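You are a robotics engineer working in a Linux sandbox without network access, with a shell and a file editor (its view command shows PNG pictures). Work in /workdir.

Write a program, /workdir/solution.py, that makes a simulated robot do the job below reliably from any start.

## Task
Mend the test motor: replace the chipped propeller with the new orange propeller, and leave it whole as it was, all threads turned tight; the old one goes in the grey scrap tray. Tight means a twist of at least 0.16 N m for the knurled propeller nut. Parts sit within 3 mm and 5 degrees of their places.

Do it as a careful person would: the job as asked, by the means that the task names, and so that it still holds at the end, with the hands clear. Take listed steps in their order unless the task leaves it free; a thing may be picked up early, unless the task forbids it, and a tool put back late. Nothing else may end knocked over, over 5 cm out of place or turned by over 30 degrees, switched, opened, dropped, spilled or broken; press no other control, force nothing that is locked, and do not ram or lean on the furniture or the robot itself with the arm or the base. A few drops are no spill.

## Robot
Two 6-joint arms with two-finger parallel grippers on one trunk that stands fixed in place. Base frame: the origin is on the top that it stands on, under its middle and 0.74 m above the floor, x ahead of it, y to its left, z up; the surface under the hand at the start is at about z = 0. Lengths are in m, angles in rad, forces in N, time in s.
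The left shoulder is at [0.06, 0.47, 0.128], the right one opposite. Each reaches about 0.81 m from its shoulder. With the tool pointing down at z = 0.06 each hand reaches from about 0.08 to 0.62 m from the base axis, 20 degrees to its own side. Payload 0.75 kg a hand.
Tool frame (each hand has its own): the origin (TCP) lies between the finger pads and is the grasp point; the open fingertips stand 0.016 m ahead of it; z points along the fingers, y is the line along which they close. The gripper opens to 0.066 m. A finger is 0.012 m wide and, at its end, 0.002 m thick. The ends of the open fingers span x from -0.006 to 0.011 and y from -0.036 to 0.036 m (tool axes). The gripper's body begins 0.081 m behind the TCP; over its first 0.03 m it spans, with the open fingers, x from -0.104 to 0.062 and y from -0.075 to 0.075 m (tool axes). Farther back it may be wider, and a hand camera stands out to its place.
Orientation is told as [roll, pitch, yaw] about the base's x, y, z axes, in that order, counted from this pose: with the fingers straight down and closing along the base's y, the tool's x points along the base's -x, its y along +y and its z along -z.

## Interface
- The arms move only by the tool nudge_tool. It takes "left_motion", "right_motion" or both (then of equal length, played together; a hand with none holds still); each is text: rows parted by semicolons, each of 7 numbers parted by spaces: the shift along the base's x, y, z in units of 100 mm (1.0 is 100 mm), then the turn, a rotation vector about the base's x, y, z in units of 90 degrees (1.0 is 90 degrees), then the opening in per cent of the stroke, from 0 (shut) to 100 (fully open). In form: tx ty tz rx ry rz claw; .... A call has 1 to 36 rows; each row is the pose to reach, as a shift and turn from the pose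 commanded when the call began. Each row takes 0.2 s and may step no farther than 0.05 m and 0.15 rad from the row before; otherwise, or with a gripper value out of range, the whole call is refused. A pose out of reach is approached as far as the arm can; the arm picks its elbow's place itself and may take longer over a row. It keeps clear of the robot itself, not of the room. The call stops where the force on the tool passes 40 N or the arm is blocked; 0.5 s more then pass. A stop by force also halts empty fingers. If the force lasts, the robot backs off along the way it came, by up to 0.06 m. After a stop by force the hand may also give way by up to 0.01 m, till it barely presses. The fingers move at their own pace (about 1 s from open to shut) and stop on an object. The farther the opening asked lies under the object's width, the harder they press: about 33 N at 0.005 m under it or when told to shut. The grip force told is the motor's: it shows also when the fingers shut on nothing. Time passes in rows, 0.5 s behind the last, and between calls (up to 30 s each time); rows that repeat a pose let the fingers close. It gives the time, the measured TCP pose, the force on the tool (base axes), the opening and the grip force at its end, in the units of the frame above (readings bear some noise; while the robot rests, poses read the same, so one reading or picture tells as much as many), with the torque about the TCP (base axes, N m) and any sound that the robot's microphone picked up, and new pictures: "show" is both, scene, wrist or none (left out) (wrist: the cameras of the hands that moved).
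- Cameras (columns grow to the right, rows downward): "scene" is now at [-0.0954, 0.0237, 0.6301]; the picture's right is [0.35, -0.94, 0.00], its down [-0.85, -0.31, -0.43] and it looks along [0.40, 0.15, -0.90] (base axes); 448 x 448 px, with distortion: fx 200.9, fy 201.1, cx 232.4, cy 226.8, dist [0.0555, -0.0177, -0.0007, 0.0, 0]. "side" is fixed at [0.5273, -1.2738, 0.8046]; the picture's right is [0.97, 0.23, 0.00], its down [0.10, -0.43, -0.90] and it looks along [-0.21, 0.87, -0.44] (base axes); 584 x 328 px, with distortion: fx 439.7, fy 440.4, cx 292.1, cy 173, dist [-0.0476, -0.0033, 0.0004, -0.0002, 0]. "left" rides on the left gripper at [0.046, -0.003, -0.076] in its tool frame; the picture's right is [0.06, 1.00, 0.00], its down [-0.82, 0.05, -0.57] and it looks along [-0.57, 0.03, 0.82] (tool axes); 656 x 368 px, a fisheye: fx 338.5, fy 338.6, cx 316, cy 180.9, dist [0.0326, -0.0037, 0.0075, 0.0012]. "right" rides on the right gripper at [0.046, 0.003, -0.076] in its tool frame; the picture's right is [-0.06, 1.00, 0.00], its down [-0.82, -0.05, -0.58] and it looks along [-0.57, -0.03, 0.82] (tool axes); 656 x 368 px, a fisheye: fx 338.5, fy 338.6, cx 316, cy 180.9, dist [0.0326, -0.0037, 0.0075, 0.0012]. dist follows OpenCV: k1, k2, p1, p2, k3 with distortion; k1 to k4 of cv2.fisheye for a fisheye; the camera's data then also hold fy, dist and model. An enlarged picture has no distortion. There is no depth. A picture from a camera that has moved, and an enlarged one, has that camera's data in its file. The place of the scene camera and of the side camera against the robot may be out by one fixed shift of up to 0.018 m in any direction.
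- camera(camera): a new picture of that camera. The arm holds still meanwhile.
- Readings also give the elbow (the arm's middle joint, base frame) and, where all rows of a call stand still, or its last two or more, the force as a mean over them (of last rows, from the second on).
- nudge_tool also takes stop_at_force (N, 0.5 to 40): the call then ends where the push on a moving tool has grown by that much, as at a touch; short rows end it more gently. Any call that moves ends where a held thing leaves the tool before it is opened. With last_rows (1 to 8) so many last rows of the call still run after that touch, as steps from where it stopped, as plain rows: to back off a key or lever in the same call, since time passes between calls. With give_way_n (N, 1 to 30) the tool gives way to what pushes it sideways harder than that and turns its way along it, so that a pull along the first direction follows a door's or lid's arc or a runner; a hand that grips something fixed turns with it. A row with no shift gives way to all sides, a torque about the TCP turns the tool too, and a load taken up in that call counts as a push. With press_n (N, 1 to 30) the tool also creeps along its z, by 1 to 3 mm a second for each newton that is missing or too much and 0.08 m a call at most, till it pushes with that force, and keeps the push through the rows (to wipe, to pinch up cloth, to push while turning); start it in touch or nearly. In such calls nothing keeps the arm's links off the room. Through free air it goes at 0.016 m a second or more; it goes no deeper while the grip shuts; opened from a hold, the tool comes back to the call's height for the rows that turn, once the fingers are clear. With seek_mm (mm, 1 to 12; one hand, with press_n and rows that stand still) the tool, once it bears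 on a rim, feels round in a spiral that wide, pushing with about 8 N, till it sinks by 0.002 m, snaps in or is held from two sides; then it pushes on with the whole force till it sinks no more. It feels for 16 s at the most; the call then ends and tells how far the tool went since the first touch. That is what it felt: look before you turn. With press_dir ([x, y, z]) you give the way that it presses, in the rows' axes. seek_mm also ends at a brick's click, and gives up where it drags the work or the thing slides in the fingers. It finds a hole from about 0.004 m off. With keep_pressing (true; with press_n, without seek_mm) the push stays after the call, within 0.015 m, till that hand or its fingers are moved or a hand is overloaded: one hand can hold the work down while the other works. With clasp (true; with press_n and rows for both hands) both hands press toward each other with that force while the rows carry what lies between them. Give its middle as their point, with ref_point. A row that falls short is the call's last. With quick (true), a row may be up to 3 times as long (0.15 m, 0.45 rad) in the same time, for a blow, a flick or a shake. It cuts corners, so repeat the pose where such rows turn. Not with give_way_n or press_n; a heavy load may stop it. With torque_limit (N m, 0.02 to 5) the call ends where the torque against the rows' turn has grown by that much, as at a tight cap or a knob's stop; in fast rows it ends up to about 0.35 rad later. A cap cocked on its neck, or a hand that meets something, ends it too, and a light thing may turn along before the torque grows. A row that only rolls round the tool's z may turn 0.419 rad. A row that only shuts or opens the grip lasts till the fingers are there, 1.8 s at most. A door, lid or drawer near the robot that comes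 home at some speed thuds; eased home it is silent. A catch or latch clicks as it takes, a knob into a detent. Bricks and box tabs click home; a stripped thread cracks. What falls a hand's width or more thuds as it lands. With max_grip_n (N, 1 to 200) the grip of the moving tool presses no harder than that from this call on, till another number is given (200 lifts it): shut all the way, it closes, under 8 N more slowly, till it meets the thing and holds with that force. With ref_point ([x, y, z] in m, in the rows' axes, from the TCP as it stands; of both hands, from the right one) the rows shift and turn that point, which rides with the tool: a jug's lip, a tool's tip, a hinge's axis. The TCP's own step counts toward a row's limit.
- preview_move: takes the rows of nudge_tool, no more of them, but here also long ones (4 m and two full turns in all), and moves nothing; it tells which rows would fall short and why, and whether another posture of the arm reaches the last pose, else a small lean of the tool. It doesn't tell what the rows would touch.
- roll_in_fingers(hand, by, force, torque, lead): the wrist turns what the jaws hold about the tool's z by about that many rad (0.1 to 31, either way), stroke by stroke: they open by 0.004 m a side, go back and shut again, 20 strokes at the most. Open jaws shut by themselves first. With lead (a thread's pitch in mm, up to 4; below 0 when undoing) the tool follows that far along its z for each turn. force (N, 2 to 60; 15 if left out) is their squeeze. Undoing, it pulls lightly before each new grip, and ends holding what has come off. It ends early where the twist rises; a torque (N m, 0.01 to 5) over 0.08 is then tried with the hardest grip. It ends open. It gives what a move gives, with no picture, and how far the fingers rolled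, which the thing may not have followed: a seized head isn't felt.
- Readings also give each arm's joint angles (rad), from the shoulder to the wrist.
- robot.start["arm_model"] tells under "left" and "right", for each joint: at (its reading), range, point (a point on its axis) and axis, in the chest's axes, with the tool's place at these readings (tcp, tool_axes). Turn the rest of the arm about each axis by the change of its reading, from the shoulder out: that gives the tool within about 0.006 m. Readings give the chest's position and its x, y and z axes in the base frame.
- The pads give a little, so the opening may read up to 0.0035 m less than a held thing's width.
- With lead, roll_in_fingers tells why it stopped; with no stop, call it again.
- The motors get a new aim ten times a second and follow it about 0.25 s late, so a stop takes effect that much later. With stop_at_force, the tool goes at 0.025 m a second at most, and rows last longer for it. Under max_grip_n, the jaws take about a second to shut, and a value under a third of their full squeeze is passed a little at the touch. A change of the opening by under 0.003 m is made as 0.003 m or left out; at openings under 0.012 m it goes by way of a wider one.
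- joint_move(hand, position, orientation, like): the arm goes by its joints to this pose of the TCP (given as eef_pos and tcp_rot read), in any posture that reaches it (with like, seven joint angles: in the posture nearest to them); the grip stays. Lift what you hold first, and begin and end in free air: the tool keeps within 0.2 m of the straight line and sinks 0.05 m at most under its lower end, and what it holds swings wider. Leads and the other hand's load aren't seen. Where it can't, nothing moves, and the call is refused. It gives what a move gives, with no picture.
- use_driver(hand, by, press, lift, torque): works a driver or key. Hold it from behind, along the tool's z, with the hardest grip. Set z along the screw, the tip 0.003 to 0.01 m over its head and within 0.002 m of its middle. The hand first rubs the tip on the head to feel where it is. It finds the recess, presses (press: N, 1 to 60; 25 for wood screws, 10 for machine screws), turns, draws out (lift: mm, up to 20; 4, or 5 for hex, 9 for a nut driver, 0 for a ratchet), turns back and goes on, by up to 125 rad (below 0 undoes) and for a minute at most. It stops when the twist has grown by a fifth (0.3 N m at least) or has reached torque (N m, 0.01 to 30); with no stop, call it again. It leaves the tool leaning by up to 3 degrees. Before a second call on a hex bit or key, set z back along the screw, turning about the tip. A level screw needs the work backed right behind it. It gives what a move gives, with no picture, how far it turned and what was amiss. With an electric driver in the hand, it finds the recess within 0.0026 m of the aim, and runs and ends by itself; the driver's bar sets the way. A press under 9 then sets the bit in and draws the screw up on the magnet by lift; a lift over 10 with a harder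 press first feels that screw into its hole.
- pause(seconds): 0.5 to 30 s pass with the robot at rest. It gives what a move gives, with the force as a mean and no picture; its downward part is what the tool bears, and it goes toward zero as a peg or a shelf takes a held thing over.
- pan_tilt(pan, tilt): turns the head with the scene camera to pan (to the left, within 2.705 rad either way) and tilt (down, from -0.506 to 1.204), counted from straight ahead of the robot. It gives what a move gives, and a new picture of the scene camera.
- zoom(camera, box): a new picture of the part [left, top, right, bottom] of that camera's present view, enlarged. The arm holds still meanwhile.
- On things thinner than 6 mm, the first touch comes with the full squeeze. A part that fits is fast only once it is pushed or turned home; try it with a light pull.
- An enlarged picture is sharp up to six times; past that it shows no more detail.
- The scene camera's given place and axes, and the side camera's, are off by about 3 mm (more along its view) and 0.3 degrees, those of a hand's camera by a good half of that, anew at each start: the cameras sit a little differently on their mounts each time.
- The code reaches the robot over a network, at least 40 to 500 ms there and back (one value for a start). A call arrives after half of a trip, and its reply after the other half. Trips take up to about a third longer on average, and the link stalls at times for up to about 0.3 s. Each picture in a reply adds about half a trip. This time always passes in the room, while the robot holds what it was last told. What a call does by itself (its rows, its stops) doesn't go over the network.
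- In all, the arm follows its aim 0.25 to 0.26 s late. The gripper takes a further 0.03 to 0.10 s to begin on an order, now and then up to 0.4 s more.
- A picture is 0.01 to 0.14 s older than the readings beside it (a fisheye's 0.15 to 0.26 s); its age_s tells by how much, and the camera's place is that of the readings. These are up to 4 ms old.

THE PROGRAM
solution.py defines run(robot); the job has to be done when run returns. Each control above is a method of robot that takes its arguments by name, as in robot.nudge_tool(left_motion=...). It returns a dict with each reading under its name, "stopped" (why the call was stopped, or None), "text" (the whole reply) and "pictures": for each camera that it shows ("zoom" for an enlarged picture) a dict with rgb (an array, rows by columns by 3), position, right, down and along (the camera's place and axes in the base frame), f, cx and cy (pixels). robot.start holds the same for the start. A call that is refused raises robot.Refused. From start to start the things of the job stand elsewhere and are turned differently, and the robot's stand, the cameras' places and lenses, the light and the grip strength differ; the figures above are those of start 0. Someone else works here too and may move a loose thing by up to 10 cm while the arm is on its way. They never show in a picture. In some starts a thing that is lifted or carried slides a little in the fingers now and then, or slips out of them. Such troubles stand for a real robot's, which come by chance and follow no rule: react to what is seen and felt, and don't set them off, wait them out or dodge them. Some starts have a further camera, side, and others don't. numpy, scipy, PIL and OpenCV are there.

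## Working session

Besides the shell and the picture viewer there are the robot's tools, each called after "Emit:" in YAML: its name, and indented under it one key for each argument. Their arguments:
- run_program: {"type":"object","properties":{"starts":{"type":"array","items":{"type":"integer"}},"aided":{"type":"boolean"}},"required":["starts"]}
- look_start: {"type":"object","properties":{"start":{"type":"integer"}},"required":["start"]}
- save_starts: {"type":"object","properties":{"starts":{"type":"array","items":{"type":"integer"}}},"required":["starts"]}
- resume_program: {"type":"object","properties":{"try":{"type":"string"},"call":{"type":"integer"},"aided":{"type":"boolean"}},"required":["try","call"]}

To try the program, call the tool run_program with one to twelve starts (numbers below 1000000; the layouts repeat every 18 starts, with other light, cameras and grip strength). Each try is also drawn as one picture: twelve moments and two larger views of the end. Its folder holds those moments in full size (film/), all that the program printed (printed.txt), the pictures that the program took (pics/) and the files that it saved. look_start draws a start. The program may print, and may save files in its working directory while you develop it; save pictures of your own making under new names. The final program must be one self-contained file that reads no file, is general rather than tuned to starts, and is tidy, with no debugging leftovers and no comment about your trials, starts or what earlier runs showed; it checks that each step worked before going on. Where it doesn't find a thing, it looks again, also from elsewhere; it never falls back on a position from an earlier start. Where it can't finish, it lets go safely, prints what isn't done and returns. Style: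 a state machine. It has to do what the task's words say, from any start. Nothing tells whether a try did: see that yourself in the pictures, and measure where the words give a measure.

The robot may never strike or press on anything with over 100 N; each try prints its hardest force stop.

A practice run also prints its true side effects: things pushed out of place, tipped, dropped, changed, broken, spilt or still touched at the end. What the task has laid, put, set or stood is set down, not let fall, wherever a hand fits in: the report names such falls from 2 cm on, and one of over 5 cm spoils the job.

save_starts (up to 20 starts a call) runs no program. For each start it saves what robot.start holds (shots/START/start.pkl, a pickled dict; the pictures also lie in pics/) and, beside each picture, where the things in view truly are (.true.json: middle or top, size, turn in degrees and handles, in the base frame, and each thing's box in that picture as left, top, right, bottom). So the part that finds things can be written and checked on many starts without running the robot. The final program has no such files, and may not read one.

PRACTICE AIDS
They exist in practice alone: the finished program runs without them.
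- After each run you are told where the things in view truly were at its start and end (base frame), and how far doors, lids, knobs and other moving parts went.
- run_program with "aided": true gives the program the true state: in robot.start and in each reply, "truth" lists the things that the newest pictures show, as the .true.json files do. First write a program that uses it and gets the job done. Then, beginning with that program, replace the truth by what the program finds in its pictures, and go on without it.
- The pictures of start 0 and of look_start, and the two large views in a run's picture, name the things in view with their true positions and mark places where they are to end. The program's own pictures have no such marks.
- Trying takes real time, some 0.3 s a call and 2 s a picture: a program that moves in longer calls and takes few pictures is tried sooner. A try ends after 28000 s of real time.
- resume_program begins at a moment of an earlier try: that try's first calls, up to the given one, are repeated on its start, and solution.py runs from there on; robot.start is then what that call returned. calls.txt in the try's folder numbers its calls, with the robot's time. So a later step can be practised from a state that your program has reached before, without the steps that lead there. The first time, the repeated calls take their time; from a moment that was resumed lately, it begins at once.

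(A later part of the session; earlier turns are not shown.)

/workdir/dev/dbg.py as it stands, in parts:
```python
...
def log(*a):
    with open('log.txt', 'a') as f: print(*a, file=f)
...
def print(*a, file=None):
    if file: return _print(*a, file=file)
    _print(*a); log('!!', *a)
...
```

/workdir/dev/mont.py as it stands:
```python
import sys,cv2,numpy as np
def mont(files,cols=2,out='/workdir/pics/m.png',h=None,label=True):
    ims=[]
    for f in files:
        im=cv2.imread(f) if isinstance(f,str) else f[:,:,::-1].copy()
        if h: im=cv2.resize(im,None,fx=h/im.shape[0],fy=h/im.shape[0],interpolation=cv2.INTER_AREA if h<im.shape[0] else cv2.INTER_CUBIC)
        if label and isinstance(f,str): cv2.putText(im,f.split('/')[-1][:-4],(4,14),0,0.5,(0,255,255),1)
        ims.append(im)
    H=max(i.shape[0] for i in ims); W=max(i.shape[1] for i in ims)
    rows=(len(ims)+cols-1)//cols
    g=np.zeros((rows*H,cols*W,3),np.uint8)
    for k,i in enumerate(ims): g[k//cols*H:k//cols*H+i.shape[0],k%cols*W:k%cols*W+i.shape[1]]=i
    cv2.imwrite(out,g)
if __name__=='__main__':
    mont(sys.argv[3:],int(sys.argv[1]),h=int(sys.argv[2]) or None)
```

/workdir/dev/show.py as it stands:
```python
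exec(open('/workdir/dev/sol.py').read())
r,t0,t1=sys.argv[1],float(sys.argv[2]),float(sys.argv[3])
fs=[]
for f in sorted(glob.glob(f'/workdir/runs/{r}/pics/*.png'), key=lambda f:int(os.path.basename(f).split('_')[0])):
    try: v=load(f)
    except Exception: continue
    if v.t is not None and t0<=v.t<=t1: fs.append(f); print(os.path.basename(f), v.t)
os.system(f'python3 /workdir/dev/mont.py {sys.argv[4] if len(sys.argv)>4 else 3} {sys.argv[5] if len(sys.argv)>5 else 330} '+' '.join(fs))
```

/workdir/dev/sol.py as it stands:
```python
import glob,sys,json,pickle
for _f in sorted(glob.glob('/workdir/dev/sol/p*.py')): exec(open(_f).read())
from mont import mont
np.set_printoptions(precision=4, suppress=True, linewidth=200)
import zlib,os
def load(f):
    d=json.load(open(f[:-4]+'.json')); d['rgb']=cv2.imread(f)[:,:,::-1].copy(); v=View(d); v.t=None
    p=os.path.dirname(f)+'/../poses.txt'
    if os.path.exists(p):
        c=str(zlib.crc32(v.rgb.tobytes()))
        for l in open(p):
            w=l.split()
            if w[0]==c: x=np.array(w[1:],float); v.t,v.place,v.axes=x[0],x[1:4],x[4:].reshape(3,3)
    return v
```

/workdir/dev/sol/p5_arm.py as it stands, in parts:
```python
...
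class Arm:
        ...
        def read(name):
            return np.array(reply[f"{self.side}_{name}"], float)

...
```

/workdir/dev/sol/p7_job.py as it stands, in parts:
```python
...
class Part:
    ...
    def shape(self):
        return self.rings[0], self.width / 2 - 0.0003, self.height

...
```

```bash
cd /workdir/runs; for s in 0 1 2; do echo "#### $s"; grep -E "^==|^!!|AFTER|lie |approach|STOP" 057_start$s/log.txt | awk '/SET_ASIDE nut/{f=1} f' | sed -E 's/\[(motor|orang|white|chipp|thick)[a-z]* \[[^]]*\] [-0-9]* [-0-9]*\] ?//g' | cut -c1-150 | head -70; done
```

```text
#### 0
== 6 t=228.6 SET_ASIDE nut [knurlnut [324.  85. 137.] -30 0]
!! SET_ASIDE (nut): DROPPED
== 7 t=242.3 SEARCH nut [knurlnut [318. 144.  19.] 134 180]
    lie nut [336.2 139.5  12. ] 0 0 0.85
    lie nut [336.2 139.5  12. ] 0 0 0.91
    lie nut [349.3 142.8  -0. ] 15 107 0.71
    lie nut [375.9 349.1  -0. ] 90 62 0.59
    lie nut [409.2  89.2   0. ] 110 60 0.55
    lie nut [460.3 163.8   0. ] 326 60 0.64
    lie nut [424.6 349.8   0. ] 90 60 0.61
    lie nut [460.  164.5   0. ] 309 59 0.68
    lie nut [519.5 273.1  -0. ] -1 57 0.66
    lie nut [472.6 349.1  -0. ] 90 62 0.65
    approach [336.2 139.5  12. ] [101.2 -34.4]
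    lie nut [424.4 349.4  -0. ] 90 62 0.65
    lie nut [520. 273.  -0.] -1 57 0.65
    lie nut [520.  272.7  -0. ] 0 57 0.66
    lie nut [473.1 349.4  -0. ] 90 62 0.62
    lie nut [682.9 268.8   0. ] 110 62 0.63
    lie nut [682.9 269.2   0. ] 110 61 0.63
    lie nut [696.2 363.4   0. ] 107 83 0.67
    lie nut [217.5 316.3   0. ] 115 87 0.55
    lie nut [230.8 349.6  -0. ] 90 62 0.6
    lie nut [310.4 353.3  -0. ] 0 0 0.88
    lie nut [310.4 353.6  -0. ] 0 0 0.95
    lie nut [316.3 357.3  -0. ] 36 96 0.7
    lie nut [425.2 349.9   0. ] 90 60 0.61
    lie nut [425.2 349.6  -0. ] 90 63 0.65
    lie nut [473.9 349.9   0. ] 90 60 0.6
    lie nut [424.9 350.3   0. ] 90 60 0.6
    lie nut [184.4 350.1  -0. ] 90 62 0.63
    lie nut [217.  316.8   0. ] 116 84 0.57
    lie nut [231.  350.1   0. ] 90 60 0.59
    lie nut [310.3 353.6  -0. ] 0 0 0.96
    lie nut [314.7 358.2  -0. ] 50 97 0.62
    lie nut [343.5   5.3  12. ] 320 61 0.64
    lie nut [336.2 139.7  12. ] 0 0 0.92
    lie nut [344.2 142.    0. ] 0 0 0.93
    lie nut [351.4   5.1  -0. ] 320 61 0.65
    lie nut [322.7  14.6  12. ] 45 65 0.68
    lie nut [351.8   5.1  -0. ] 319 61 0.66
    lie nut [376.3  86.   12. ] -2 54 0.62
    lie nut [400.1  87.8  12. ] 112 60 0.56
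    lie nut [409.6  88.5   0. ] 109 60 0.58
    lie nut [563.  -10.3  -0. ] 72 92 0.56
    lie nut [460.2 164.3   0. ] 309 58 0.68
    lie nut [460.2 164.    0. ] 310 59 0.7
    lie nut [562.8  -8.    0. ] 91 66 0.56
    lie nut [546.7 278.5   0. ] 103 85 0.55
    lie nut [591.2 153.1  -0. ] -5 30 0.56
    lie nut [671.3  32.2  -0. ] 0 0 0.56
    lie nut [682.6 269.4   0. ] 111 62 0.65
    lie nut [671.2  32.2  -0. ] 0 0 0.56
    lie nut [683.  269.4   0. ] 108 62 0.64
    lie nut [310.1 352.   -0. ] 0 0 0.94
    lie nut [394.8 353.3   0. ] 158 87 0.62
    lie nut [414.1  91.3   0. ] 48 92 0.57
    lie nut [430.9 151.2   0. ] 321 54 0.59
    lie nut [518.1 132.3   0. ] 59 71 0.56
    lie nut [537.  218.8  -0. ] 109 92 0.65
    lie nut [516.7 271.7  -0. ] -4 56 0.69
    lie nut [244.9 141.4  -0. ] 94 94 0.65
    lie nut [312.1 330.2  -0. ] 49 88 0.64
    lie nut [346.8  69.6  12. ] 133 91 0.61
    lie nut [327.2 114.8  12. ] 138 64 0.61
    lie nut [312.5 330.2  -0. ] 49 88 0.64
    lie nut [499.2 348.4  -0. ] 90 61 0.56
    lie nut [360.8  91.3  12. ] 206 65 0.62
    lie nut [521.6 109.5  -0. ] 33 86 0.66
    lie nut [514.6 120.4   0. ] 33 86 0.68
#### 1
== 6 t=193.9 SET_ASIDE nut [knurlnut [270. 125. 135.] 1 0] 
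!! SET_ASIDE (nut): DROPPED
== 7 t=206.7 SEARCH nut [knurlnut [385. 295.   7.] -39 180] 
    lie nut [278.2 140.3  12. ] 121 94 0.59
    lie nut [325.1 303.9   0. ] 96 59 0.59
    lie nut [326.5 348.4  -0. ] 90 62 0.6
    lie nut [375.9 226.8   0. ] 343 59 0.65
    lie nut [375.9 226.5   0. ] 343 59 0.66
    lie nut [382.9 320.   -0. ] 0 0 0.97
    lie nut [382.9 320.1  -0. ] 0 0 0.96
    lie nut [402.1 289.3  -0. ] 0 0 0.93
    lie nut [423.9 349.1   0. ] 90 60 0.6
    lie nut [474.7 304.6   0. ] 68 59 0.56
    lie nut [472.6 349.1   0. ] 90 60 0.6
    lie nut [562.6 194.6  -0. ] -7 30 0.65
    lie nut [520.6 349.1   0. ] 90 60 0.6
    approach [402.1 289.3   0. ] [315.   0.]
    approach [402.  290.1   0. ] [326.2   0. ]
    AFTER_SEARCH 1 220.1 (220.1, array([385., 295.,   7.]), -39, 180) stand [289. 121.   0.]
== 8 t=220.1 PICK_UP nut [knurlnut [385. 295.   7.] -39 180] 
    approach [402.  290.1   0. ] [326.2   0. ]
    approach [401.8 290.    0. ] [326.2   0. ]
== 9 t=244.8 TURN_OVER nut [knurlnut [384. 295. 170.] -39 180] 
    approach [271. 287.   0.] [326.2   0.5]
== 10 t=338.8 PICK_UP nut [knurlnut [260. 305.   7.] 126 0] 
    approach [271. 287.   0.] [326.2   0. ]
    approach [277.3 300.3   0. ] [382.5   0. ]
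== 11 t=365.9 SET_ASIDE nut [knurlnut [259. 307. 172.] 128 0] 
!! SET_ASIDE (nut): DROPPED
== 12 t=378.5 SEARCH nut [knurlnut [ 45. -39.  13.] 180 90] 
    lie nut [278.2 140.1  12. ] 121 93 0.61
    lie nut [278.9 141.2  12. ] 121 94 0.62
    lie nut [306.2 302.7   0. ] 90 61 0.57
    lie nut [318.5 129.3  12. ] 6 58 0.59
    lie nut [324.8 303.4   0. ] 94 59 0.58
    lie nut [376.3 227.    0. ] 343 59 0.64
    lie nut [377.7 231.6   0. ] 344 59 0.65
    lie nut [383.6 319.6  -0. ] 225 0 0.96
    lie nut [471.9 348.9  -0. ] 90 62 0.61
    lie nut [520.6 348.9   0. ] 90 60 0.6
    lie nut [474.4 303.9  -0. ] 70 60 0.6
    lie nut [472.3 349.1   0. ] 90 60 0.6
    lie nut [474.1 303.9  -0. ] 72 60 0.6
    lie nut [472.  349.1   0. ] 90 60 0.6
    lie nut [520.  349.1   0. ] 90 60 0.6
    lie nut [231.9 349.   -0. ] 90 62 0.6
    lie nut [258.5 348.7  -0. ] 90 62 0.6
    lie nut [278.5 349.   -0. ] 90 62 0.61
    lie nut [278.5 348.7  -0. ] 90 62 0.62
    lie nut [383.5 319.7  -0. ] 225 0 0.96
    lie nut [374.8 348.7  -0. ] 90 62 0.64
    lie nut [383.6 319.8  -0. ] 225 0 0.96
    lie nut [375.2 348.7  -0. ] 90 62 0.65
    lie nut [472.2 349.7   0. ] 91 60 0.57
    lie nut [472.2 348.7  -0. ] 90 62 0.63
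    approach [383.6 319.8   0. ] [236.2   0. ]
    approach [384.9 321.9   0. ] [247.5   0. ]
    AFTER_SEARCH 2 407.4 (407.4, array([ 45., -39.,  13.]), -180, 90) stand [289. 121.   0.]
== 13 t=407.4 PICK_UP nut [knurlnut [ 45. -39.  13.] -180 90] 
    approach [384.9 321.9   0. ] [247.5   0. ]
    approach [385.1 322.1   0. ] [247.5   0. ]
!! PICK_UP (nut): the fingers met something
== 14 t=426.2 PICK_UP nut [knurlnut [ 45. -39.  13.] -180 90] 
    approach [385.1 322.1   0. ] [337.5   0. ]
    approach [384.4 321.5   0. ] [337.5   0. ]
== 15 t=444.8 SET_ASIDE nut [knurlnut [ 45. -39.  13.] -179 90] 
!! SET_ASIDE (nut): DROPPED
== 16 t=458.8 SEARCH nut [knurlnut [ 45. -39.  13.] -179 90] 
    lie nut [277.9 139.9  12. ] 121 95 0.59
    lie nut [277.9 140.3  12. ] 121 94 0.59
#### 2
== 6 t=248.0 SET_ASIDE nut [knurlnut [375. 105. 135.] 22 0]
!! SET_ASIDE (nut): DROPPED
== 7 t=262.4 SEARCH nut [knurlnut [229.  43.  13.] 44 90]
    lie nut [247.1  38.   -0. ] 134 91 0.71
    lie nut [240.1 231.4   0. ] 85 68 0.58
    lie nut [304.8 228.4  -0. ] 0 0 0.97
    lie nut [304.8 228.5  -0. ] 0 0 0.97
    lie nut [330.5 225.1   0. ] 91 59 0.57
    lie nut [304.9 228.5  -0. ] 0 0 0.96
    lie nut [354.8 203.9   0. ] 88 71 0.61
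    lie nut [377.2 398.3  -0. ] 90 59 0.59
    lie nut [397.2 221.4   0. ] 82 61 0.57
    lie nut [425.2 398.3  -0. ] 90 59 0.6
    lie nut [473.9 398.3  -0. ] 90 59 0.61
    lie nut [528.9 275.   -0. ] 0 54 0.7
    lie nut [485.5 398.3  -0. ] 90 59 0.58
    lie nut [184.3 397.9  -0. ] 90 60 0.6
    lie nut [209.2 398.2  -0. ] 90 59 0.56
    lie nut [184.  397.9  -0. ] 90 60 0.61
    lie nut [258.6 398.2  -0. ] 90 59 0.6
    lie nut [258.6 398.6  -0. ] 90 59 0.55
    lie nut [326.2 398.2  -0. ] 90 59 0.59
    lie nut [277.9 398.6  -0. ] 90 59 0.55
    lie nut [ 2.1 15.4 -0. ] 93 91 0.56
    lie nut [114.2 -73.6  -0. ] 341 60 0.76
    lie nut [112.8 -72.5   4. ] 343 60 0.76
    lie nut [124.  -35.7  -0. ] 166 92 0.68
    lie nut [183.2 -18.6   4. ] 76 88 0.59
    lie nut [184.6 -18.9  -0. ] 76 88 0.6
    lie nut [184.8 -19.2   0. ] 75 88 0.57
    lie nut [237.7  11.6  -0. ] 318 28 0.56
    lie nut [247.5  37.9  -0. ] 134 91 0.7
    lie nut [247.2  37.9  -0. ] 134 91 0.7
    lie nut [ 376.4 -129.9    4. ] 96 91 0.57
    lie nut [323.9 -56.    4. ] 90 96 0.56
    lie nut [ 382.4 -131.3   -0. ] 95 90 0.61
    lie nut [ 378.9 -109.2    0. ] -7 61 0.67
    lie nut [326.5 -57.2  -0. ] 90 96 0.63
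    lie nut [259.  227.9   0. ] 93 59 0.56
    lie nut [303.9 228.2  -0. ] 0 0 0.86
    lie nut [303.9 228.2  -0. ] 0 0 0.87
    lie nut [367.6 150.1  12. ] 43 61 0.55
    lie nut [360.6 197.4   0. ] 47 67 0.58
    lie nut [135.7  90.9  -0. ] 92 92 0.61
    lie nut [148.   91.6   0. ] 91 92 0.62
    lie nut [201.9 275.5   0. ] 49 88 0.66
    lie nut [245.7  39.4  -0. ] 129 86 0.84
    lie nut [219.8 260.8  -0. ] 50 88 0.63
    lie nut [305.2 228.3  -0. ] 0 0 0.86
    lie nut [305.1 228.2  -0. ] 0 0 0.86
    lie nut [239.4  11.4  -0. ] 169 88 0.64
    lie nut [380.2 207.2   0. ] 92 93 0.63
    lie nut [305.1 227.7  -0. ] 0 0 0.9
    lie nut [365.8 144.7   0. ] 52 68 0.57
    lie nut [305.1 227.7  -0. ] 0 0 0.9
    lie nut [364.1 140.5  12. ] 51 68 0.58
    lie nut [416.6 238.9   0. ] 150 88 0.67
    lie nut [470.9  48.    0. ] 50 57 0.56
    lie nut [415.6 121.2  12. ] 263 30 0.58
    lie nut [414.2 233.3   0. ] 150 88 0.62
    lie nut [528.  107.2  -0. ] 109 92 0.62
    lie nut [272.3  41.    0. ] 90 95 0.68
    lie nut [284.2 241.   -0. ] 49 88 0.64
    lie nut [363. 110.  12.] 334 37 0.62
    lie nut [335.7 180.4  -0. ] 52 89 0.59
    lie nut [328.  186.4  -0. ] 52 89 0.62
    lie nut [404.   30.5  12. ] 136 88 0.56
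    lie nut [362.7 110.   12. ] 336 36 0.62
    lie nut [411.4  95.3  12. ] 137 85 0.56
    lie nut [419.8 128.6  -0. ] 132 89 0.56
```

```bash
cd /workdir/dev; cat > lp.sh <<'E'
#!/bin/bash
# lp.sh RUN [t0 t1]: short log of a drop loop
awk '/SET_ASIDE (nut|washer)/{f=1} f' /workdir/runs/$1/log.txt | awk -v a=${2:-0} -v b=${3:-99999} '/^==/{split($3,x,"="); t=x[2]} t>=a && t<=b' | awk '/lie /{l=$0; if (p) print l; next} /likely/{p=0} /look/{p=1} {print}' | grep -E "^==|^!!|AFTER|likely \[a|approach|STOP|${4:-XXX}" | sed -E 's/\[(motor|orang|white|chipp|thick)[a-z]* \[[^]]*\] [-0-9]* [-0-9]*\] ?//g; s/array//g; s/  +/ /g' | cut -c1-170
E
chmod +x lp.sh; for s in 0 2; do echo "### $s"; ./lp.sh 057_start$s 0 9999 "find|blades"| head -60; done
```

```text
### 0
== 6 t=228.6 SET_ASIDE nut [knurlnut [324. 85. 137.] -30 0]
!! SET_ASIDE (nut): DROPPED
== 7 t=242.3 SEARCH nut [knurlnut [318. 144. 19.] 134 180]
 likely [([336.2, 139.5, 12. ]), ([336.2, 139.5, 12. ]), ([349.3, 142.8, 12. ])]
 approach [336.2 139.5 12. ] [101.2 -34.4]
 find nut [334.6 139.5 26. ] d [-1.6 -0. -0. ] 0.69
 likely [([344.2, 142. , 12. ]), ([336.2, 139.7, 12. ])]
 likely [([334.5, 139.2, 12. ])]
 likely [([333.7, 140.5, 12. ])]
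 AFTER_SEARCH 1 372.9 (372.9, ([318., 144., 19.]), 134, 180) stand [341. 80. 0.]
!! SEARCH (nut): it cannot be found
== 8 t=372.9 SEARCH nut [knurlnut [318. 144. 19.] 134 180]
 find nut [337. 74.5 121. ] d [-3.9 -5.4 2. ] 0.35
 find washer [340.7 80. 96.9] d [-0.2 0. -0.1] 0.65
 likely [([336.2, 139.5, 12. ]), ([336.2, 139.5, 12. ]), ([349.3, 142.8, 12. ])]
 approach [336.2 139.5 12. ] [101.2 -34.4]
 find nut [334.6 139.5 26. ] d [-1.6 0. -0. ] 0.76
 approach [334.6 139.5 12. ] [101.2 -34.4]
 AFTER_SEARCH 1 405.9 (405.9, ([318., 144., 19.]), 134, 180) stand [341. 80. 0.]
== 9 t=405.9 PICK_UP nut [knurlnut [318. 144. 19.] 134 180]
 approach [334.6 139.5 12. ] [101.2 -34.4]
 find nut [334.8 139.4 26. ] d [ 0.2 -0.1 -0. ] 0.77
 approach [334.8 139.4 12. ] [101.2 -34.4]
 find nut [334.5 139.6 26. ] d [-0.2 0.2 0. ] 0.92
== 10 t=428.8 TURN_OVER nut [knurlnut [298. 196. 179.] 133 179]
 approach [217. 179. 0.] [236.2 -34.2]
 find nut [218. 179. 36.6] d [-0.6 -1.3 -0.7] 0.98
 find nut [216.7 179.2 14. ] d [0.5 0.4 0. ] 0.98
== 11 t=557.8 PICK_UP nut [knurlnut [198. 192. 7.] 126 0]
 approach [217. 179. 0.] [371.2 0. ]
 find nut [214.2 186.5 14. ] d [-2.8 7.5 0. ] 0.97
 approach [214.2 186.5 0. ] [360. 0.]
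 find nut [215.1 187. 14. ] d [0.9 0.5 0. ] 0.95
== 12 t=581.8 SET_ASIDE nut [knurlnut [194. 194. 173.] 125 1]
!! SET_ASIDE (nut): DROPPED
== 13 t=595.3 SEARCH nut [knurlnut [-173. 555. -733.] 31 0]
 AFTER_SEARCH 2 710.3 (710.3, ([-173., 555., -733.]), 31, 0) stand [341. 80. 0.]
!! SEARCH (nut): it cannot be found
== 14 t=710.3 SEARCH nut [knurlnut [-173. 555. -733.] 31 0]
 find nut [337. 74.7 120.4] d [-3.9 -5.2 1.4] 0.36
 find washer [340.9 79.9 97.1] d [-0. 0. 0.1] 0.64
 AFTER_SEARCH 2 843.4 (843.4, ([-173., 555., -733.]), 31, 0) stand [341. 80. 0.]
!! SEARCH (nut): it cannot be found
== 15 t=843.4 SEARCH nut [knurlnut [-173. 555. -733.] 31 0]
 find nut [337.4 75.3 118.1] d [-3.5 -4.6 -0.9] 0.4
 find washer [340.7 80. 96.9] d [-0.2 0.1 -0.1] 0.68
 AFTER_SEARCH 2 956.6 (956.6, ([-173., 555., -733.]), 31, 0) stand [341. 80. 0.]
### 2
== 6 t=248.0 SET_ASIDE nut [knurlnut [375. 105. 135.] 22 0]
!! SET_ASIDE (nut): DROPPED
== 7 t=262.4 SEARCH nut [knurlnut [229. 43. 13.] 44 90]
 AFTER_SEARCH 1 385.1 (385.1, ([229., 43., 13.]), 44, 90) stand [392. 101. 0.]
!! SEARCH (nut): it cannot be found
== 8 t=385.1 SEARCH nut [knurlnut [229. 43. 13.] 44 90]
 find nut [397.6 97.2 120.2] d [ 5.5 -3.7 1.2] 0.32
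 find washer [393.2 100.4 101. ] d [ 1.2 -0.5 4. ] 0.61
 AFTER_SEARCH 1 526.4 (526.4, ([229., 43., 13.]), 44, 90) stand [392. 101. 0.]
!! SEARCH (nut): it cannot be found
== 9 t=526.4 SEARCH nut [knurlnut [229. 43. 13.] 44 90]
 find nut [396.8 99.2 115.7] d [ 4.7 -1.7 -3.3] 0.33
 find washer [392.6 100.1 100.3] d [ 0.6 -0.8 3.3] 0.62
 AFTER_SEARCH 1 637.1 (637.1, ([229., 43., 13.]), 44, 90) stand [392. 101. 0.]
```

```bash
cd /workdir/dev; for s in 1 3 4; do echo "### $s"; ./lp.sh 057_start$s 400 9999 "lie |slide|grip" | grep -v "approach" | head -95; done
```

```text
### 1
== 13 t=407.4 PICK_UP nut [knurlnut [ 45. -39. 13.] -180 90] 
 slide 422.4 False [-0.6 0.4 -2.2] z 24.3 F [-7.1 2.5 12.3]
!! PICK_UP (nut): the fingers met something
== 14 t=426.2 PICK_UP nut [knurlnut [ 45. -39. 13.] -180 90] 
 slide 439.1 True [0.3 0.7 0.4] z 21.7 F [ 1.5 -0.6 4.4]
 grip 441.2 0.0 23.4 tcp [388.2 321. 19.9] F [-2.1 1.2 0.2]
== 15 t=444.8 SET_ASIDE nut [knurlnut [ 45. -39. 13.] -179 90] 
 grip 452.6 0.0 0.0 tcp [394.7 217.5 186.9] F [-2.7 1.9 -1.7]
!! SET_ASIDE (nut): DROPPED
 grip 458.8 40.0 40.0 tcp [394.8 217.3 187.3] F [ 1.5 -1. 0.7]
== 16 t=458.8 SEARCH nut [knurlnut [ 45. -39. 13.] -179 90] 
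 lie nut [277.9 139.9 12. ] 121 95 0.59
 lie nut [277.9 140.3 12. ] 121 94 0.59
 lie nut [301.7 210. 0. ] 0 60 0.6
 lie nut [337.1 133.4 12. ] 225 0 0.57
 lie nut [365.1 155. 12. ] 76 25 0.79
 lie nut [366.5 231. 0. ] 349 58 0.66
 lie nut [356. 348.7 -0. ] 90 62 0.59
 lie nut [381.6 132.2 0. ] -3 56 0.61
 lie nut [373.9 157.8 -0. ] 72 23 0.84
 lie nut [386.5 184.1 0. ] 343 57 0.65
 lie nut [374.6 348.7 0. ] 90 60 0.58
 lie nut [472.3 348.7 -0. ] 90 62 0.63
 lie nut [520.3 348.7 0. ] 90 60 0.6
 lie nut [415.9 355.7 0. ] 152 89 0.64
 lie nut [529.4 227.5 -0. ] 111 91 0.63
 lie nut [335. 64.3 12. ] 170 88 0.65
 lie nut [510.5 118.2 0. ] 32 88 0.72
 lie nut [508.4 121.4 -0. ] 32 88 0.68
 lie nut [307.6 50. 12. ] 66 87 0.65
 lie nut [307.6 142.8 12. ] 268 33 0.56
 lie nut [309. 142.5 12. ] 254 26 0.62
 lie nut [320.2 256.3 0. ] 152 88 0.63
 lie nut [310.1 49.3 -0. ] 66 87 0.55
 lie nut [361.9 158.2 12. ] 77 19 0.82
 lie nut [369.4 166.4 -0. ] 225 0 0.81
 lie nut [322. 259.8 0. ] 151 88 0.68
 lie nut [435.8 132.3 -0. ] 111 92 0.56
 lie nut [369.4 166.5 -0. ] 225 0 0.81
 lie nut [145.8 71.7 -0. ] 92 91 0.66
 lie nut [199. 251.4 -0. ] 51 88 0.64
 lie nut [245.6 86.4 0. ] 153 66 0.56
 lie nut [251.9 87.5 12. ] 153 66 0.58
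 lie nut [201.5 249.3 -0. ] 51 88 0.64
 lie nut [303.4 168.4 12. ] 158 68 0.63
 lie nut [331.8 102.5 -0. ] 42 92 0.57
 lie nut [351.4 156.1 12. ] 69 28 0.79
 lie nut [350.9 162. 0. ] 225 0 0.72
 likely [([350.9, 162. , 12. ])]
 grip 550.7 48.0 48.1 tcp [338.2 109.2 221.4] F [-5.3 7.8 -5.6]
 AFTER_SEARCH 3 562.7 (562.7, ([ 44., -39., 13.]), -179, 90) stand [289. 121. 0.]
== 17 t=562.7 PICK_UP nut [knurlnut [ 44. -39. 13.] -179 90] 
 lie nut [351.4 154.7 12. ] 2 25 0.73
 slide 574.5 True [-0.2 0.3 0.5] z 36.5 F [0.5 0.2 3.7]
 grip 577.4 0.0 28.6 tcp [359.2 155.5 36.5] F [ 1. -0.8 2.1]
== 18 t=581.1 LAY_FLAT nut [knurlnut [ 44. -39. 13.] -179 90] 
 slide 602.6 True [-0.2 0.2 -0.2] z 22.8 F [0.4 0.8 3.8]
 grip 603.8 38.0 38.0 tcp [275.6 291.2 22.6] F [-2.7 1.4 -1.7]
== 19 t=607.4 PICK_UP nut [knurlnut [ 44. -39. 13.] -179 90] 
 grip 608.6 48.0 48.1 tcp [288.3 304.2 185.1] F [ 4.7 -2.4 0.7]
 slide 620.5 False [-0.4 -0.2 -6. ] z 28.1 F [-3.2 7.3 30.5]
!! PICK_UP (nut): the fingers met something
== 20 t=624.3 PICK_UP nut [knurlnut [ 44. -39. 13.] -179 90] 
 slide 639.9 True [ 0.9 0.1 -0.2] z 22.3 F [-0.1 -1.7 4. ]
 grip 642.0 0.0 23.9 tcp [277. 285.2 19.4] F [2. 0.2 0.7]
== 21 t=645.6 SET_ASIDE nut [knurlnut [ 44. -39. 13.] -179 90] 
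 grip 656.9 0.0 0.0 tcp [411. 234.7 185.4] F [-5.3 2.3 -2.5]
!! SET_ASIDE (nut): DROPPED
 grip 663.1 40.0 40.0 tcp [411.7 234.8 185.9] F [ 1.4 -1.5 2.2]
== 22 t=663.1 SEARCH nut [knurlnut [ 44. -39. 13.] -179 90] 
 lie nut [294.8 206.6 12. ] 0 60 0.63
 lie nut [301.8 209.8 0. ] 0 60 0.64
 lie nut [327. 349.2 0. ] 90 60 0.58
 lie nut [374.3 163.2 0. ] 30 27 0.66
 lie nut [366.6 230.1 0. ] 349 57 0.64
 lie nut [375. 349.2 0. ] 90 60 0.59
 lie nut [374.7 163.2 0. ] 29 25 0.66
 lie nut [375.4 349.2 0. ] 90 60 0.6
 lie nut [472.4 349.2 0. ] 90 60 0.6
 lie nut [521.1 349.2 0. ] 90 60 0.6
 lie nut [432.8 371.6 0. ] 152 89 0.68
 lie nut [557.5 246.9 -0. ] 111 92 0.62
 lie nut [348.4 87.2 12. ] 171 88 0.66
 lie nut [372.9 205.2 0. ] 150 82 0.57
 lie nut [527.4 134.1 0. ] 32 88 0.69
 lie nut [524.6 138. 0. ] 31 88 0.67
 lie nut [549.1 267.6 0. ] 0 60 0.59
 lie nut [320.2 256.3 0. ] 152 89 0.69
 lie nut [367.5 169.1 0. ] 19 24 0.65
 lie nut [319.9 256.3 0. ] 152 88 0.69
 lie nut [367.9 169.1 0. ] 24 22 0.66
 lie nut [361.6 224.1 0. ] 338 57 0.58
 lie nut [165.4 73.1 0. ] 91 91 0.7
 lie nut [180.1 268.2 0. ] 51 87 0.69
 lie nut [201.5 250.7 -0. ] 51 89 0.67
### 3
== 17 t=405.3 TURN_OVER nut [knurlnut [293. 260. 174.] 103 179] 
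 slide 426.0 True [-0.2 0.3 -0.6] z 25.5 F [-1.1 0. 1.5]
 slide 427.6 True [-0. -0.8 0.2] z 19.2 F [ 2.6 -1.1 4.9]
 grip 428.8 42.0 41.6 tcp [379.9 230.4 19.1] F [ 0.9 -0.5 1.2]
 lie nut [384.5 238.3 0. ] 90 94 0.46
!! TURN_OVER (nut): it is not where it was
== 18 t=450.7 SEARCH nut [knurlnut [362. 238. 7.] 22 180] 
 grip 451.9 48.0 47.7 tcp [378. 289. 187.8] F [ 5.2 -0.5 -1.5]
 lie nut [242.4 183.7 12. ] 26 58 0.57
 lie nut [279.5 261.8 -0. ] 13 59 0.58
 lie nut [278.1 349.4 -0. ] 90 63 0.57
 lie nut [312.1 198.4 12. ] -1 65 0.58
 lie nut [378.8 233. 0. ] 0 0 0.94
 lie nut [376.3 315.1 -0. ] 0 0 0.94
 lie nut [376.3 315.1 -0. ] 0 0 0.93
 lie nut [471.8 349.4 -0. ] 90 62 0.63
 lie nut [519.8 199.1 -0. ] 1 31 0.57
 lie nut [472.2 349.4 -0. ] 90 62 0.64
 likely [([378.8, 233. , 0. ])]
 AFTER_SEARCH 3 473.5 (427.6, ([362., 238., 7.]), 22, 180) stand [271. 149. 0.]
== 19 t=473.5 PICK_UP nut [knurlnut [362. 238. 7.] 22 180] 
 slide 486.1 True [-0.4 -0.4 0.5] z 21.6 F [ 1.9 -1.1 4.4]
 grip 488.2 0.0 24.7 tcp [379.6 229.4 20.5] F [0. 0.2 1.6]
== 20 t=491.8 TURN_OVER nut [knurlnut [361. 241. 171.] 23 180] 
 slide 507.4 True [0.2 0.3 0.8] z 26.1 F [ 0.5 -2.8 3.6]
 slide 509.0 True [ 0.3 -0.9 0.5] z 20.9 F [ 5.4 -1.8 11.7]
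 grip 510.1 42.0 41.8 tcp [378.8 229.7 20.6] F [ 1.5 -1.4 -0.5]
 slide 532.3 True [-0.4 -0. 0.6] z 18.0 F [-5.5 2.7 2.5]
 grip 536.0 0.0 24.5 tcp [377.1 247.7 16. ] F [-2.7 0. -0.9]
 slide 561.3 False [-0.8 0.1 -7.1] z 26.6 F [-1.2 2.2 15.3]
 grip 562.5 38.0 38.6 tcp [379.2 244.6 25.5] F [-2. 0. -0.6]
 slide 576.4 True [-0.4 -0.1 0.3] z 27.8 F [-5.6 5.3 1.6]
 grip 578.4 0.0 24.3 tcp [379.2 229.5 26.2] F [-1.7 2.1 0. ]
 slide 600.7 False [-0.4 0.2 -8.5] z 28.0 F [-2.9 5.5 17. ]
 grip 601.9 38.0 38.4 tcp [379.8 243.3 27.9] F [-1.8 0.2 1.6]
== 21 t=605.9 PICK_UP nut [knurlnut [354. 252. 7.] 161 0] 
 grip 607.1 48.0 48.5 tcp [380.4 319.9 185.7] F [ 3.1 0.2 -2.1]
 slide 620.1 True [ 0.8 -0.5 0.7] z 21.4 F [ 0.7 -0.3 3.8]
 grip 625.3 0.0 24.9 tcp [372.1 244.2 20.2] F [-2.7 0.8 -0.5]
== 22 t=628.9 SET_ASIDE nut [knurlnut [353. 250. 172.] 162 0] 
 grip 639.6 0.0 0.0 tcp [379.8 185.6 188.4] F [-3.2 2.1 -3.4]
!! SET_ASIDE (nut): DROPPED
 grip 645.7 40.0 40.1 tcp [379.9 185.3 189. ] F [ 1.4 -2.2 -0.2]
== 23 t=645.7 SEARCH nut [knurlnut [306. 124. 19.] 140 0] 
 lie nut [258.2 134. 12. ] 42 62 0.58
 lie nut [243.5 184.1 12. ] 19 60 0.6
 lie nut [285.5 263.6 0. ] 21 59 0.67
 lie nut [285.5 264. 0. ] 21 59 0.66
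 lie nut [312.5 198.1 12. ] 0 64 0.71
 lie nut [320.2 202. -0. ] 1 64 0.73
 lie nut [376.2 315. -0. ] 270 0 0.93
 lie nut [520.2 198.8 -0. ] 0 30 0.59
 lie nut [338.4 179.9 12. ] 3 86 0.59
 lie nut [339.5 182.7 -0. ] 3 86 0.62
 lie nut [398.3 327. 0. ] 153 89 0.68
 lie nut [236.5 128.4 12. ] 92 92 0.67
 lie nut [276.4 145.6 12. ] 92 91 0.6
 lie nut [250.5 324.9 -0. ] 52 88 0.65
 lie nut [332.1 99.7 12. ] 92 90 0.56
 lie nut [378.3 315.1 -0. ] 270 0 0.87
 lie nut [239.3 110.2 12. ] 298 71 0.58
 lie nut [341.6 64.3 -0. ] 1 93 0.55
 lie nut [342.3 189. 0. ] 0 93 0.59
 lie nut [495. 93.7 0. ] 32 89 0.68
 lie nut [495. 94.1 0. ] 32 89 0.68
 lie nut [516. 196.7 -0. ] 2 63 0.67
 lie nut [239.3 227.2 0. ] 3 95 0.66
 lie nut [274.7 106.3 12. ] 10 84 0.71
 lie nut [272.6 117.9 12. ] 15 83 0.58
 lie nut [238.3 220.5 12. ] -1 91 0.59
 lie nut [322.9 118.9 12. ] 270 0 0.8
 lie nut [322.8 118.9 12. ] 270 0 0.8
 lie nut [324.8 295.1 0. ] 152 89 0.7
 likely [([322.9, 118.9, 12. ]), ([322.8, 118.9, 12. ])]
 grip 733.0 48.0 48.1 tcp [268.7 123. 220.7] F [-0.7 2.8 -2.2]
 lie nut [332.5 101.3 12. ] 4 93 0.45
 lie nut [152.1 61.8 -0. ] 121 79 0.55
 lie nut [168.2 82.5 0. ] 94 94 0.61
 lie nut [179.1 83.9 12. ] 94 94 0.66
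 lie nut [208.5 285.3 0. ] 48 88 0.64
 lie nut [253.7 191.1 12. ] 182 64 0.61
 lie nut [237.6 260.1 -0. ] 48 89 0.61
 lie nut [322.9 118.7 12. ] 270 0 0.92
 lie nut [322.9 118.7 12. ] 270 0 0.92
 likely [([322.9, 118.7, 12. ]), ([322.9, 118.7, 12. ])]
 lie nut [233.7 33.1 -0. ] 166 90 0.59
 lie nut [261.4 70.9 -0. ] 5 95 0.62
 lie nut [262.1 76.9 12. ] 5 95 0.64
 lie nut [278.2 167.3 12. ] 2 88 0.57
 lie nut [323.1 119. 12. ] 270 0 0.79
 lie nut [323. 119. 12.] 270 0 0.79
 lie nut [417.6 80.4 0. ] 40 87 0.59
 AFTER_SEARCH 4 758.5 (758.5, ([306., 124., 19.]), 140, 0) stand [271. 149. 0.]
!! SEARCH (nut): it cannot be found
== 24 t=758.5 SEARCH nut [knurlnut [306. 124. 19.] 140 0] 
### 4
== 16 t=416.8 PICK_UP nut [knurlnut [352. -22. 13.] 59 90]
 lie nut [368.8 -26.4 -0. ] 147 89 0.88
 lie nut [369.3 -25.6 -0. ] 149 91 0.88
 slide 442.5 False [ -1.1 1. -10.6] z 38.5 F [ 6.4 -8.6 18.4]
!! PICK_UP (nut): the fingers met something
== 17 t=446.5 PICK_UP nut [knurlnut [352. -22. 13.] 59 90]
 lie nut [368.8 -26.4 -0. ] 150 88 0.77
 lie nut [368.8 -26.4 -0. ] 149 89 0.92
 slide 467.6 False [ -1.5 1.4 -11.4] z 39.3 F [ 2.7 -3.2 16. ]
!! PICK_UP (nut): the fingers met something
== 18 t=471.6 PICK_UP nut [knurlnut [352. -22. 13.] 59 90]
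 lie nut [369.6 -26.8 -0. ] 148 92 0.9
 lie nut [369.6 -25.8 -0. ] 149 91 0.97
 slide 497.1 True [-0.1 -0. 0.4] z 27.6 F [-6.4 10.8 0.3]
 grip 503.9 0.0 13.6 tcp [371.4 -22.7 27.2] F [-2.1 4. 0. ]
== 19 t=506.8 LAY_FLAT nut [knurlnut [355. -23. 169.] 46 78]
 slide 539.0 False [-0.7 1.4 -7. ] z 26.6 F [-6.2 -2.7 12.9]
 grip 540.2 38.0 37.6 tcp [329.6 243.5 25.7] F [-4.1 1.6 0.6]
== 20 t=544.6 PICK_UP nut [knurlnut [318. 263. 13.] 68 90]
 grip 545.9 48.0 47.6 tcp [359. 315.4 183.7] F [ 0.6 0.2 -1.2]
 lie nut [336.2 257. -0. ] 154 96 0.84
 lie nut [335.7 258.3 -0. ] 161 90 0.86
 slide 567.3 True [-0.9 0. -0. ] z 27.9 F [ 1.4 -1. 3.7]
 grip 570.5 0.0 24.4 tcp [337.1 257.8 24.9] F [ 1.8 -1.1 1.1]
== 21 t=574.1 LAY_FLAT nut [knurlnut [318. 262. 171.] 63 90]
 slide 600.6 False [-0.6 0.9 -2.5] z 22.0 F [-7.3 2.2 11.6]
 grip 601.9 38.0 37.6 tcp [330. 243. 21.1] F [-1.5 0. 1.5]
== 22 t=606.3 PICK_UP nut [knurlnut [312. 247. 7.] 51 180]
 grip 607.6 48.0 47.6 tcp [359.3 314.7 185.6] F [-1.4 0.5 -3. ]
 slide 626.2 True [-0.1 -0.5 -0.1] z 22.2 F [ 0.5 -1.4 4.4]
 grip 628.6 0.0 24.8 tcp [327.6 240.3 19.4] F [ 0.3 -1.7 0.1]
== 23 t=632.3 TURN_OVER nut [knurlnut [309. 245. 172.] 49 180]
 slide 649.9 True [ 0.6 0.3 -0.1] z 25.5 F [-0.2 -1.1 4.4]
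 slide 651.6 True [-0.2 -0.6 0.7] z 19.2 F [-1.7 0.3 4.4]
 grip 652.9 42.0 41.6 tcp [325.9 231.3 19.1] F [-0.6 -0.8 0.5]
 slide 674.5 True [-0.6 0.3 0.4] z 18.2 F [2.5 0.1 4.3]
 grip 676.9 0.0 24.0 tcp [330. 247.2 15.8] F [-3. -0.3 -0.4]
 slide 706.0 False [-1. 0.2 -8.5] z 28.0 F [-2. 2.2 16.7]
 grip 707.2 38.0 38.4 tcp [330. 243.6 27.7] F [-1.4 0.1 -0.9]
 slide 720.4 True [-0.2 -1.2 -0.4] z 28.5 F [ 0.9 -1.3 4.2]
 grip 728.9 0.0 24.4 tcp [323.5 230.2 26.2] F [ 0.1 -1. 0.1]
 slide 745.7 False [-0.5 0.4 -6.7] z 26.2 F [-0.8 4.5 13. ]
 grip 746.9 38.0 38.4 tcp [330. 243.2 25.8] F [-0.9 -1.4 0.8]
== 24 t=751.3 PICK_UP nut [knurlnut [320. 251. 7.] 113 0]
 grip 752.6 48.0 48.4 tcp [355.3 316.7 184.5] F [ 6.5 0.1 -0.5]
 slide 772.0 True [-0.1 -0.6 -0.2] z 22.3 F [ 0.6 -0.4 4. ]
 grip 774.4 0.0 24.8 tcp [335.1 243.2 19.5] F [ 2.7 -1.6 1.8]
== 25 t=778.1 SET_ASIDE nut [knurlnut [317. 251. 172.] 108 0]
 grip 790.8 0.0 0.0 tcp [336.7 54.7 184.5] F [ 6.8 -9.7 4.3]
!! SET_ASIDE (nut): DROPPED
 grip 797.3 40.0 40.0 tcp [336.7 55. 185.1] F [ 0.5 -2.7 -0.5]
== 26 t=797.3 SEARCH nut [knurlnut [431. 86. 112.] -43 0]
 lie nut [426.2 8.4 0. ] 92 92 0.7
 lie nut [406.6 151.7 0. ] 90 89 0.56
 lie nut [425.9 8.4 0. ] 92 92 0.71
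 likely [([554. , 92.6, 0. ])]
 grip 814.0 48.0 48.0 tcp [275.1 414.2 300.3] F [ 3.5 -1.1 3.4]
 lie nut [536.4 85.8 0. ] -1 64 0.5
 lie nut [232.8 349. -0. ] 90 62 0.61
 lie nut [260.1 348.7 -0. ] 90 63 0.61
 lie nut [279.4 349. -0. ] 90 63 0.61
 lie nut [279.4 348.7 -0. ] 90 63 0.62
 lie nut [377.1 349. -0. ] 90 62 0.6
 lie nut [376.4 348.7 -0. ] 90 62 0.63
 lie nut [425.1 348.3 -0. ] 90 62 0.6
 lie nut [424.4 348.7 -0. ] 90 63 0.62
 likely [([555.7, 93.1, 0. ])]
 lie nut [349.5 199.3 0. ] 153 87 0.63
 lie nut [482.6 48. 12. ] 109 92 0.65
 lie nut [432.9 174.1 0. ] 2 61 0.62
 lie nut [205.2 -25.6 4. ] 94 95 0.57
 lie nut [221.3 -25.2 0. ] 92 97 0.66
 lie nut [257. 186. 0.] 46 88 0.62
 lie nut [249.7 -7.7 0. ] 90 94 0.62
 lie nut [279.8 164.3 0. ] 50 89 0.67
 lie nut [437.8 131.4 0. ] 16 91 0.59
 lie nut [259.8 -73.2 4. ] 169 88 0.66
 lie nut [256.7 -87.9 4. ] 170 87 0.71
 lie nut [471.4 -55.7 -0. ] 37 87 0.55
 lie nut [458.1 -40.6 -0. ] 33 88 0.66
 lie nut [456. 132.4 12. ] 9 62 0.63
 lie nut [446.9 11.4 12. ] 91 94 0.66
 lie nut [488.9 133.3 12. ] 93 69 0.72
 lie nut [477.7 211.4 0. ] 157 93 0.68
 lie nut [498.4 33.1 12. ] 0 64 0.7
 lie nut [489.1 109.3 12. ] 247 0 0.57
 lie nut [489.3 133.3 12. ] 93 69 0.68
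 lie nut [476. 208.6 0. ] 158 94 0.64
 lie nut [558.3 139.6 -0. ] 4 57 0.69
 lie nut [547.8 208.6 -0. ] 0 59 0.62
 lie nut [412.9 3.3 0. ] 179 62 0.59
 lie nut [417.1 5.8 12. ] 179 63 0.58
 lie nut [410.8 88.8 12. ] 342 34 0.57
 lie nut [418.2 5.8 12. ] 0 97 0.67
 lie nut [435. 155. 12.] 45 90 0.57
```

```bash
cd /workdir/dev; sed -i 's/(k.get(.cell.) != 0.0007 or r\[1\] > 0.55) and (r\[0\].tilt or k.get(.cell.) == 0.0007)/k.get("cell") != 0.0007 and r[0].tilt/' dbg.py; python3 - <<'E'
exec(open('/workdir/dev/sol.py').read())
def near(run,t0,t1):
    out=[]
    for f in sorted(glob.glob(f'/workdir/runs/{run}/pics/*.png'),key=lambda f:int(os.path.basename(f).split('_')[0])):
        n=int(os.path.basename(f).split('_')[0]); 
        if n in T[run] and t0<=T[run][n]<=t1: out.append(f)
    return out
T={r:{int(l.split()[0]):float(l.split()[1]) for l in open(f'/workdir/runs/{r}/calls.txt') if l.split()[0].isdigit()} for r in ('057_start3','057_start2')}
print(near('057_start3',440,449),near('057_start3',733,745), near('057_start3',1200,1240))
E
python3 show.py 057_start3 440 449 3 300; cp ../pics/m.png ../pics/a.png;  python3 show.py 057_start3 733 742 3 300; cp ../pics/m.png ../pics/b.png; python3 show.py 057_start3 1225 1240 4 300; cp ../pics/m.png ../pics/c.png; python3 - <<'E'
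import cv2,numpy as np
ims=[cv2.imread(f'/workdir/pics/{n}.png') for n in 'abc']; W=max(i.shape[1] for i in ims)
im=np.vstack([np.pad(i[:300],((0,0),(0,W-i.shape[1]),(0,0))) for i in ims]); cv2.imwrite('/workdir/pics/m.png',im[:,:1500])
E
```

```text
['/workdir/runs/057_start3/pics/313_scene.png', '/workdir/runs/057_start3/pics/314_left.png', '/workdir/runs/057_start3/pics/319_left.png'] [] ['/workdir/runs/057_start3/pics/788_left.png', '/workdir/runs/057_start3/pics/789_zoom.png', '/workdir/runs/057_start3/pics/794_scene.png', '/workdir/runs/057_start3/pics/795_zoom.png', '/workdir/runs/057_start3/pics/798_left.png', '/workdir/runs/057_start3/pics/802_left.png', '/workdir/runs/057_start3/pics/803_zoom.png', '/workdir/runs/057_start3/pics/808_scene.png', '/workdir/runs/057_start3/pics/809_zoom.png', '/workdir/runs/057_start3/pics/812_left.png']
355_left.png 441.3
358_left.png 445.2
359_zoom.png 445.2
563_left.png 739.0
858_left.png 1227.1
859_zoom.png 1227.1
865_zoom.png 1235.4
```

View /workdir/pics/m.png

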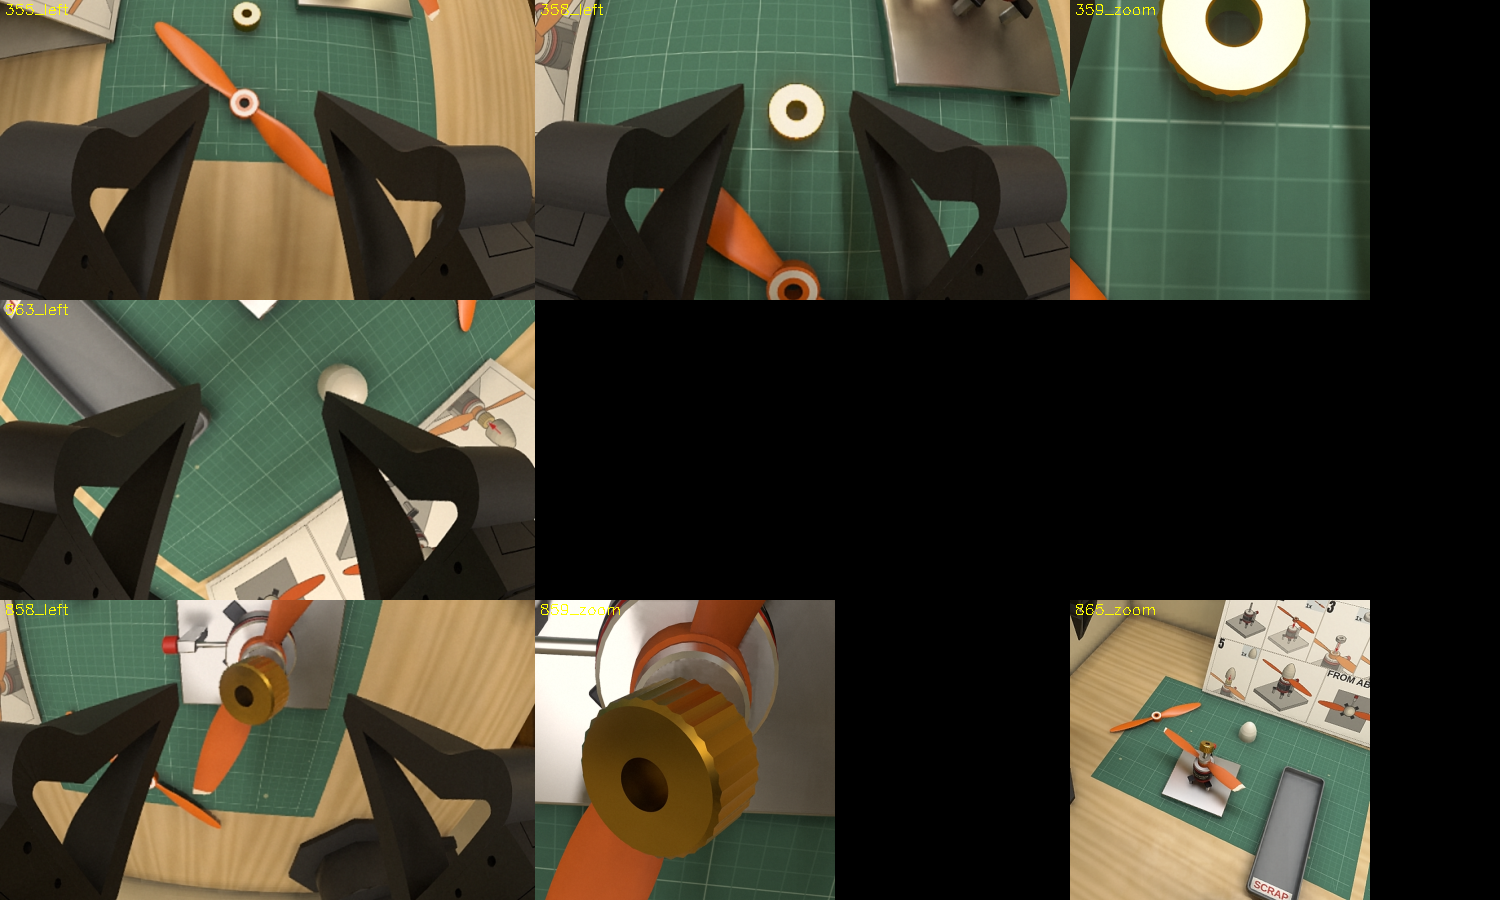

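```bash
cd /workdir/runs; awk '/^== 17 /,/^== 18 /' 057_start3/log.txt | cut -c1-140 | grep -v "^==" | tail -12; echo; grep -n -B3 -A3 "look 739" 057_start3/log.txt | cut -c1-140; grep -n "SHORT" 057_start3/log.txt | cut -c1-200 | head
```

```text
    hold True [ 3.5 -0.3  4.9] 0.2
    slide 426.0 True [-0.2  0.3 -0.6] z 25.5 F [-1.1  0.   1.5]
    slide 427.6 True [-0.  -0.8  0.2] z 19.2 F [ 2.6 -1.1  4.9]
    grip 428.8 42.0 41.6 tcp [379.9 230.4  19.1] F [ 0.9 -0.5  1.2]
    creep [-0.5  0.  -0.6]
    look 441.3 True [13.  -5.7 -2.4] [1.9 1.8 0.6] tcp [373.5 351.7 146.1]
    creep [ 0.4 -0.7 -0.1]
    look 445.2 True [ 11.7 -28.5  -2.3] [0.4 1.3 0.1] tcp [378.  224.1  41.1]
    find nut [384.2 236.   14. ] d [ 5.2  2.2 -0. ] 0.13
    lie nut [384.5 238.3   0. ] 90 94 0.46
!! TURN_OVER (nut): it is not where it was
    creep [0.3 0.2 0.8]

477-    grip 733.0 48.0 48.1 tcp [268.7 123.  220.7] F [-0.7  2.8 -2.2]
478-    approach [322.9 118.9  12. ] [315.  -34.4]
479-    creep [ 0.1  0.1 -1.2]
480:    look 739.0 True [16.8 -5.7 -0.5] [ 2.1 -1.6  2.6] tcp [376.2  61.1 148.2]
481-    find nut [329.2  99.9  26. ] d [  6.3 -18.9  -0. ] 0.16
482-    lie nut [332.5 101.3  12. ] 4 93 0.45
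483-    look 748.5 True [17.1 -6.3  0.7] [ 1.5 -1.7  2.5] tcp [338.4 135.5 221.9]
```

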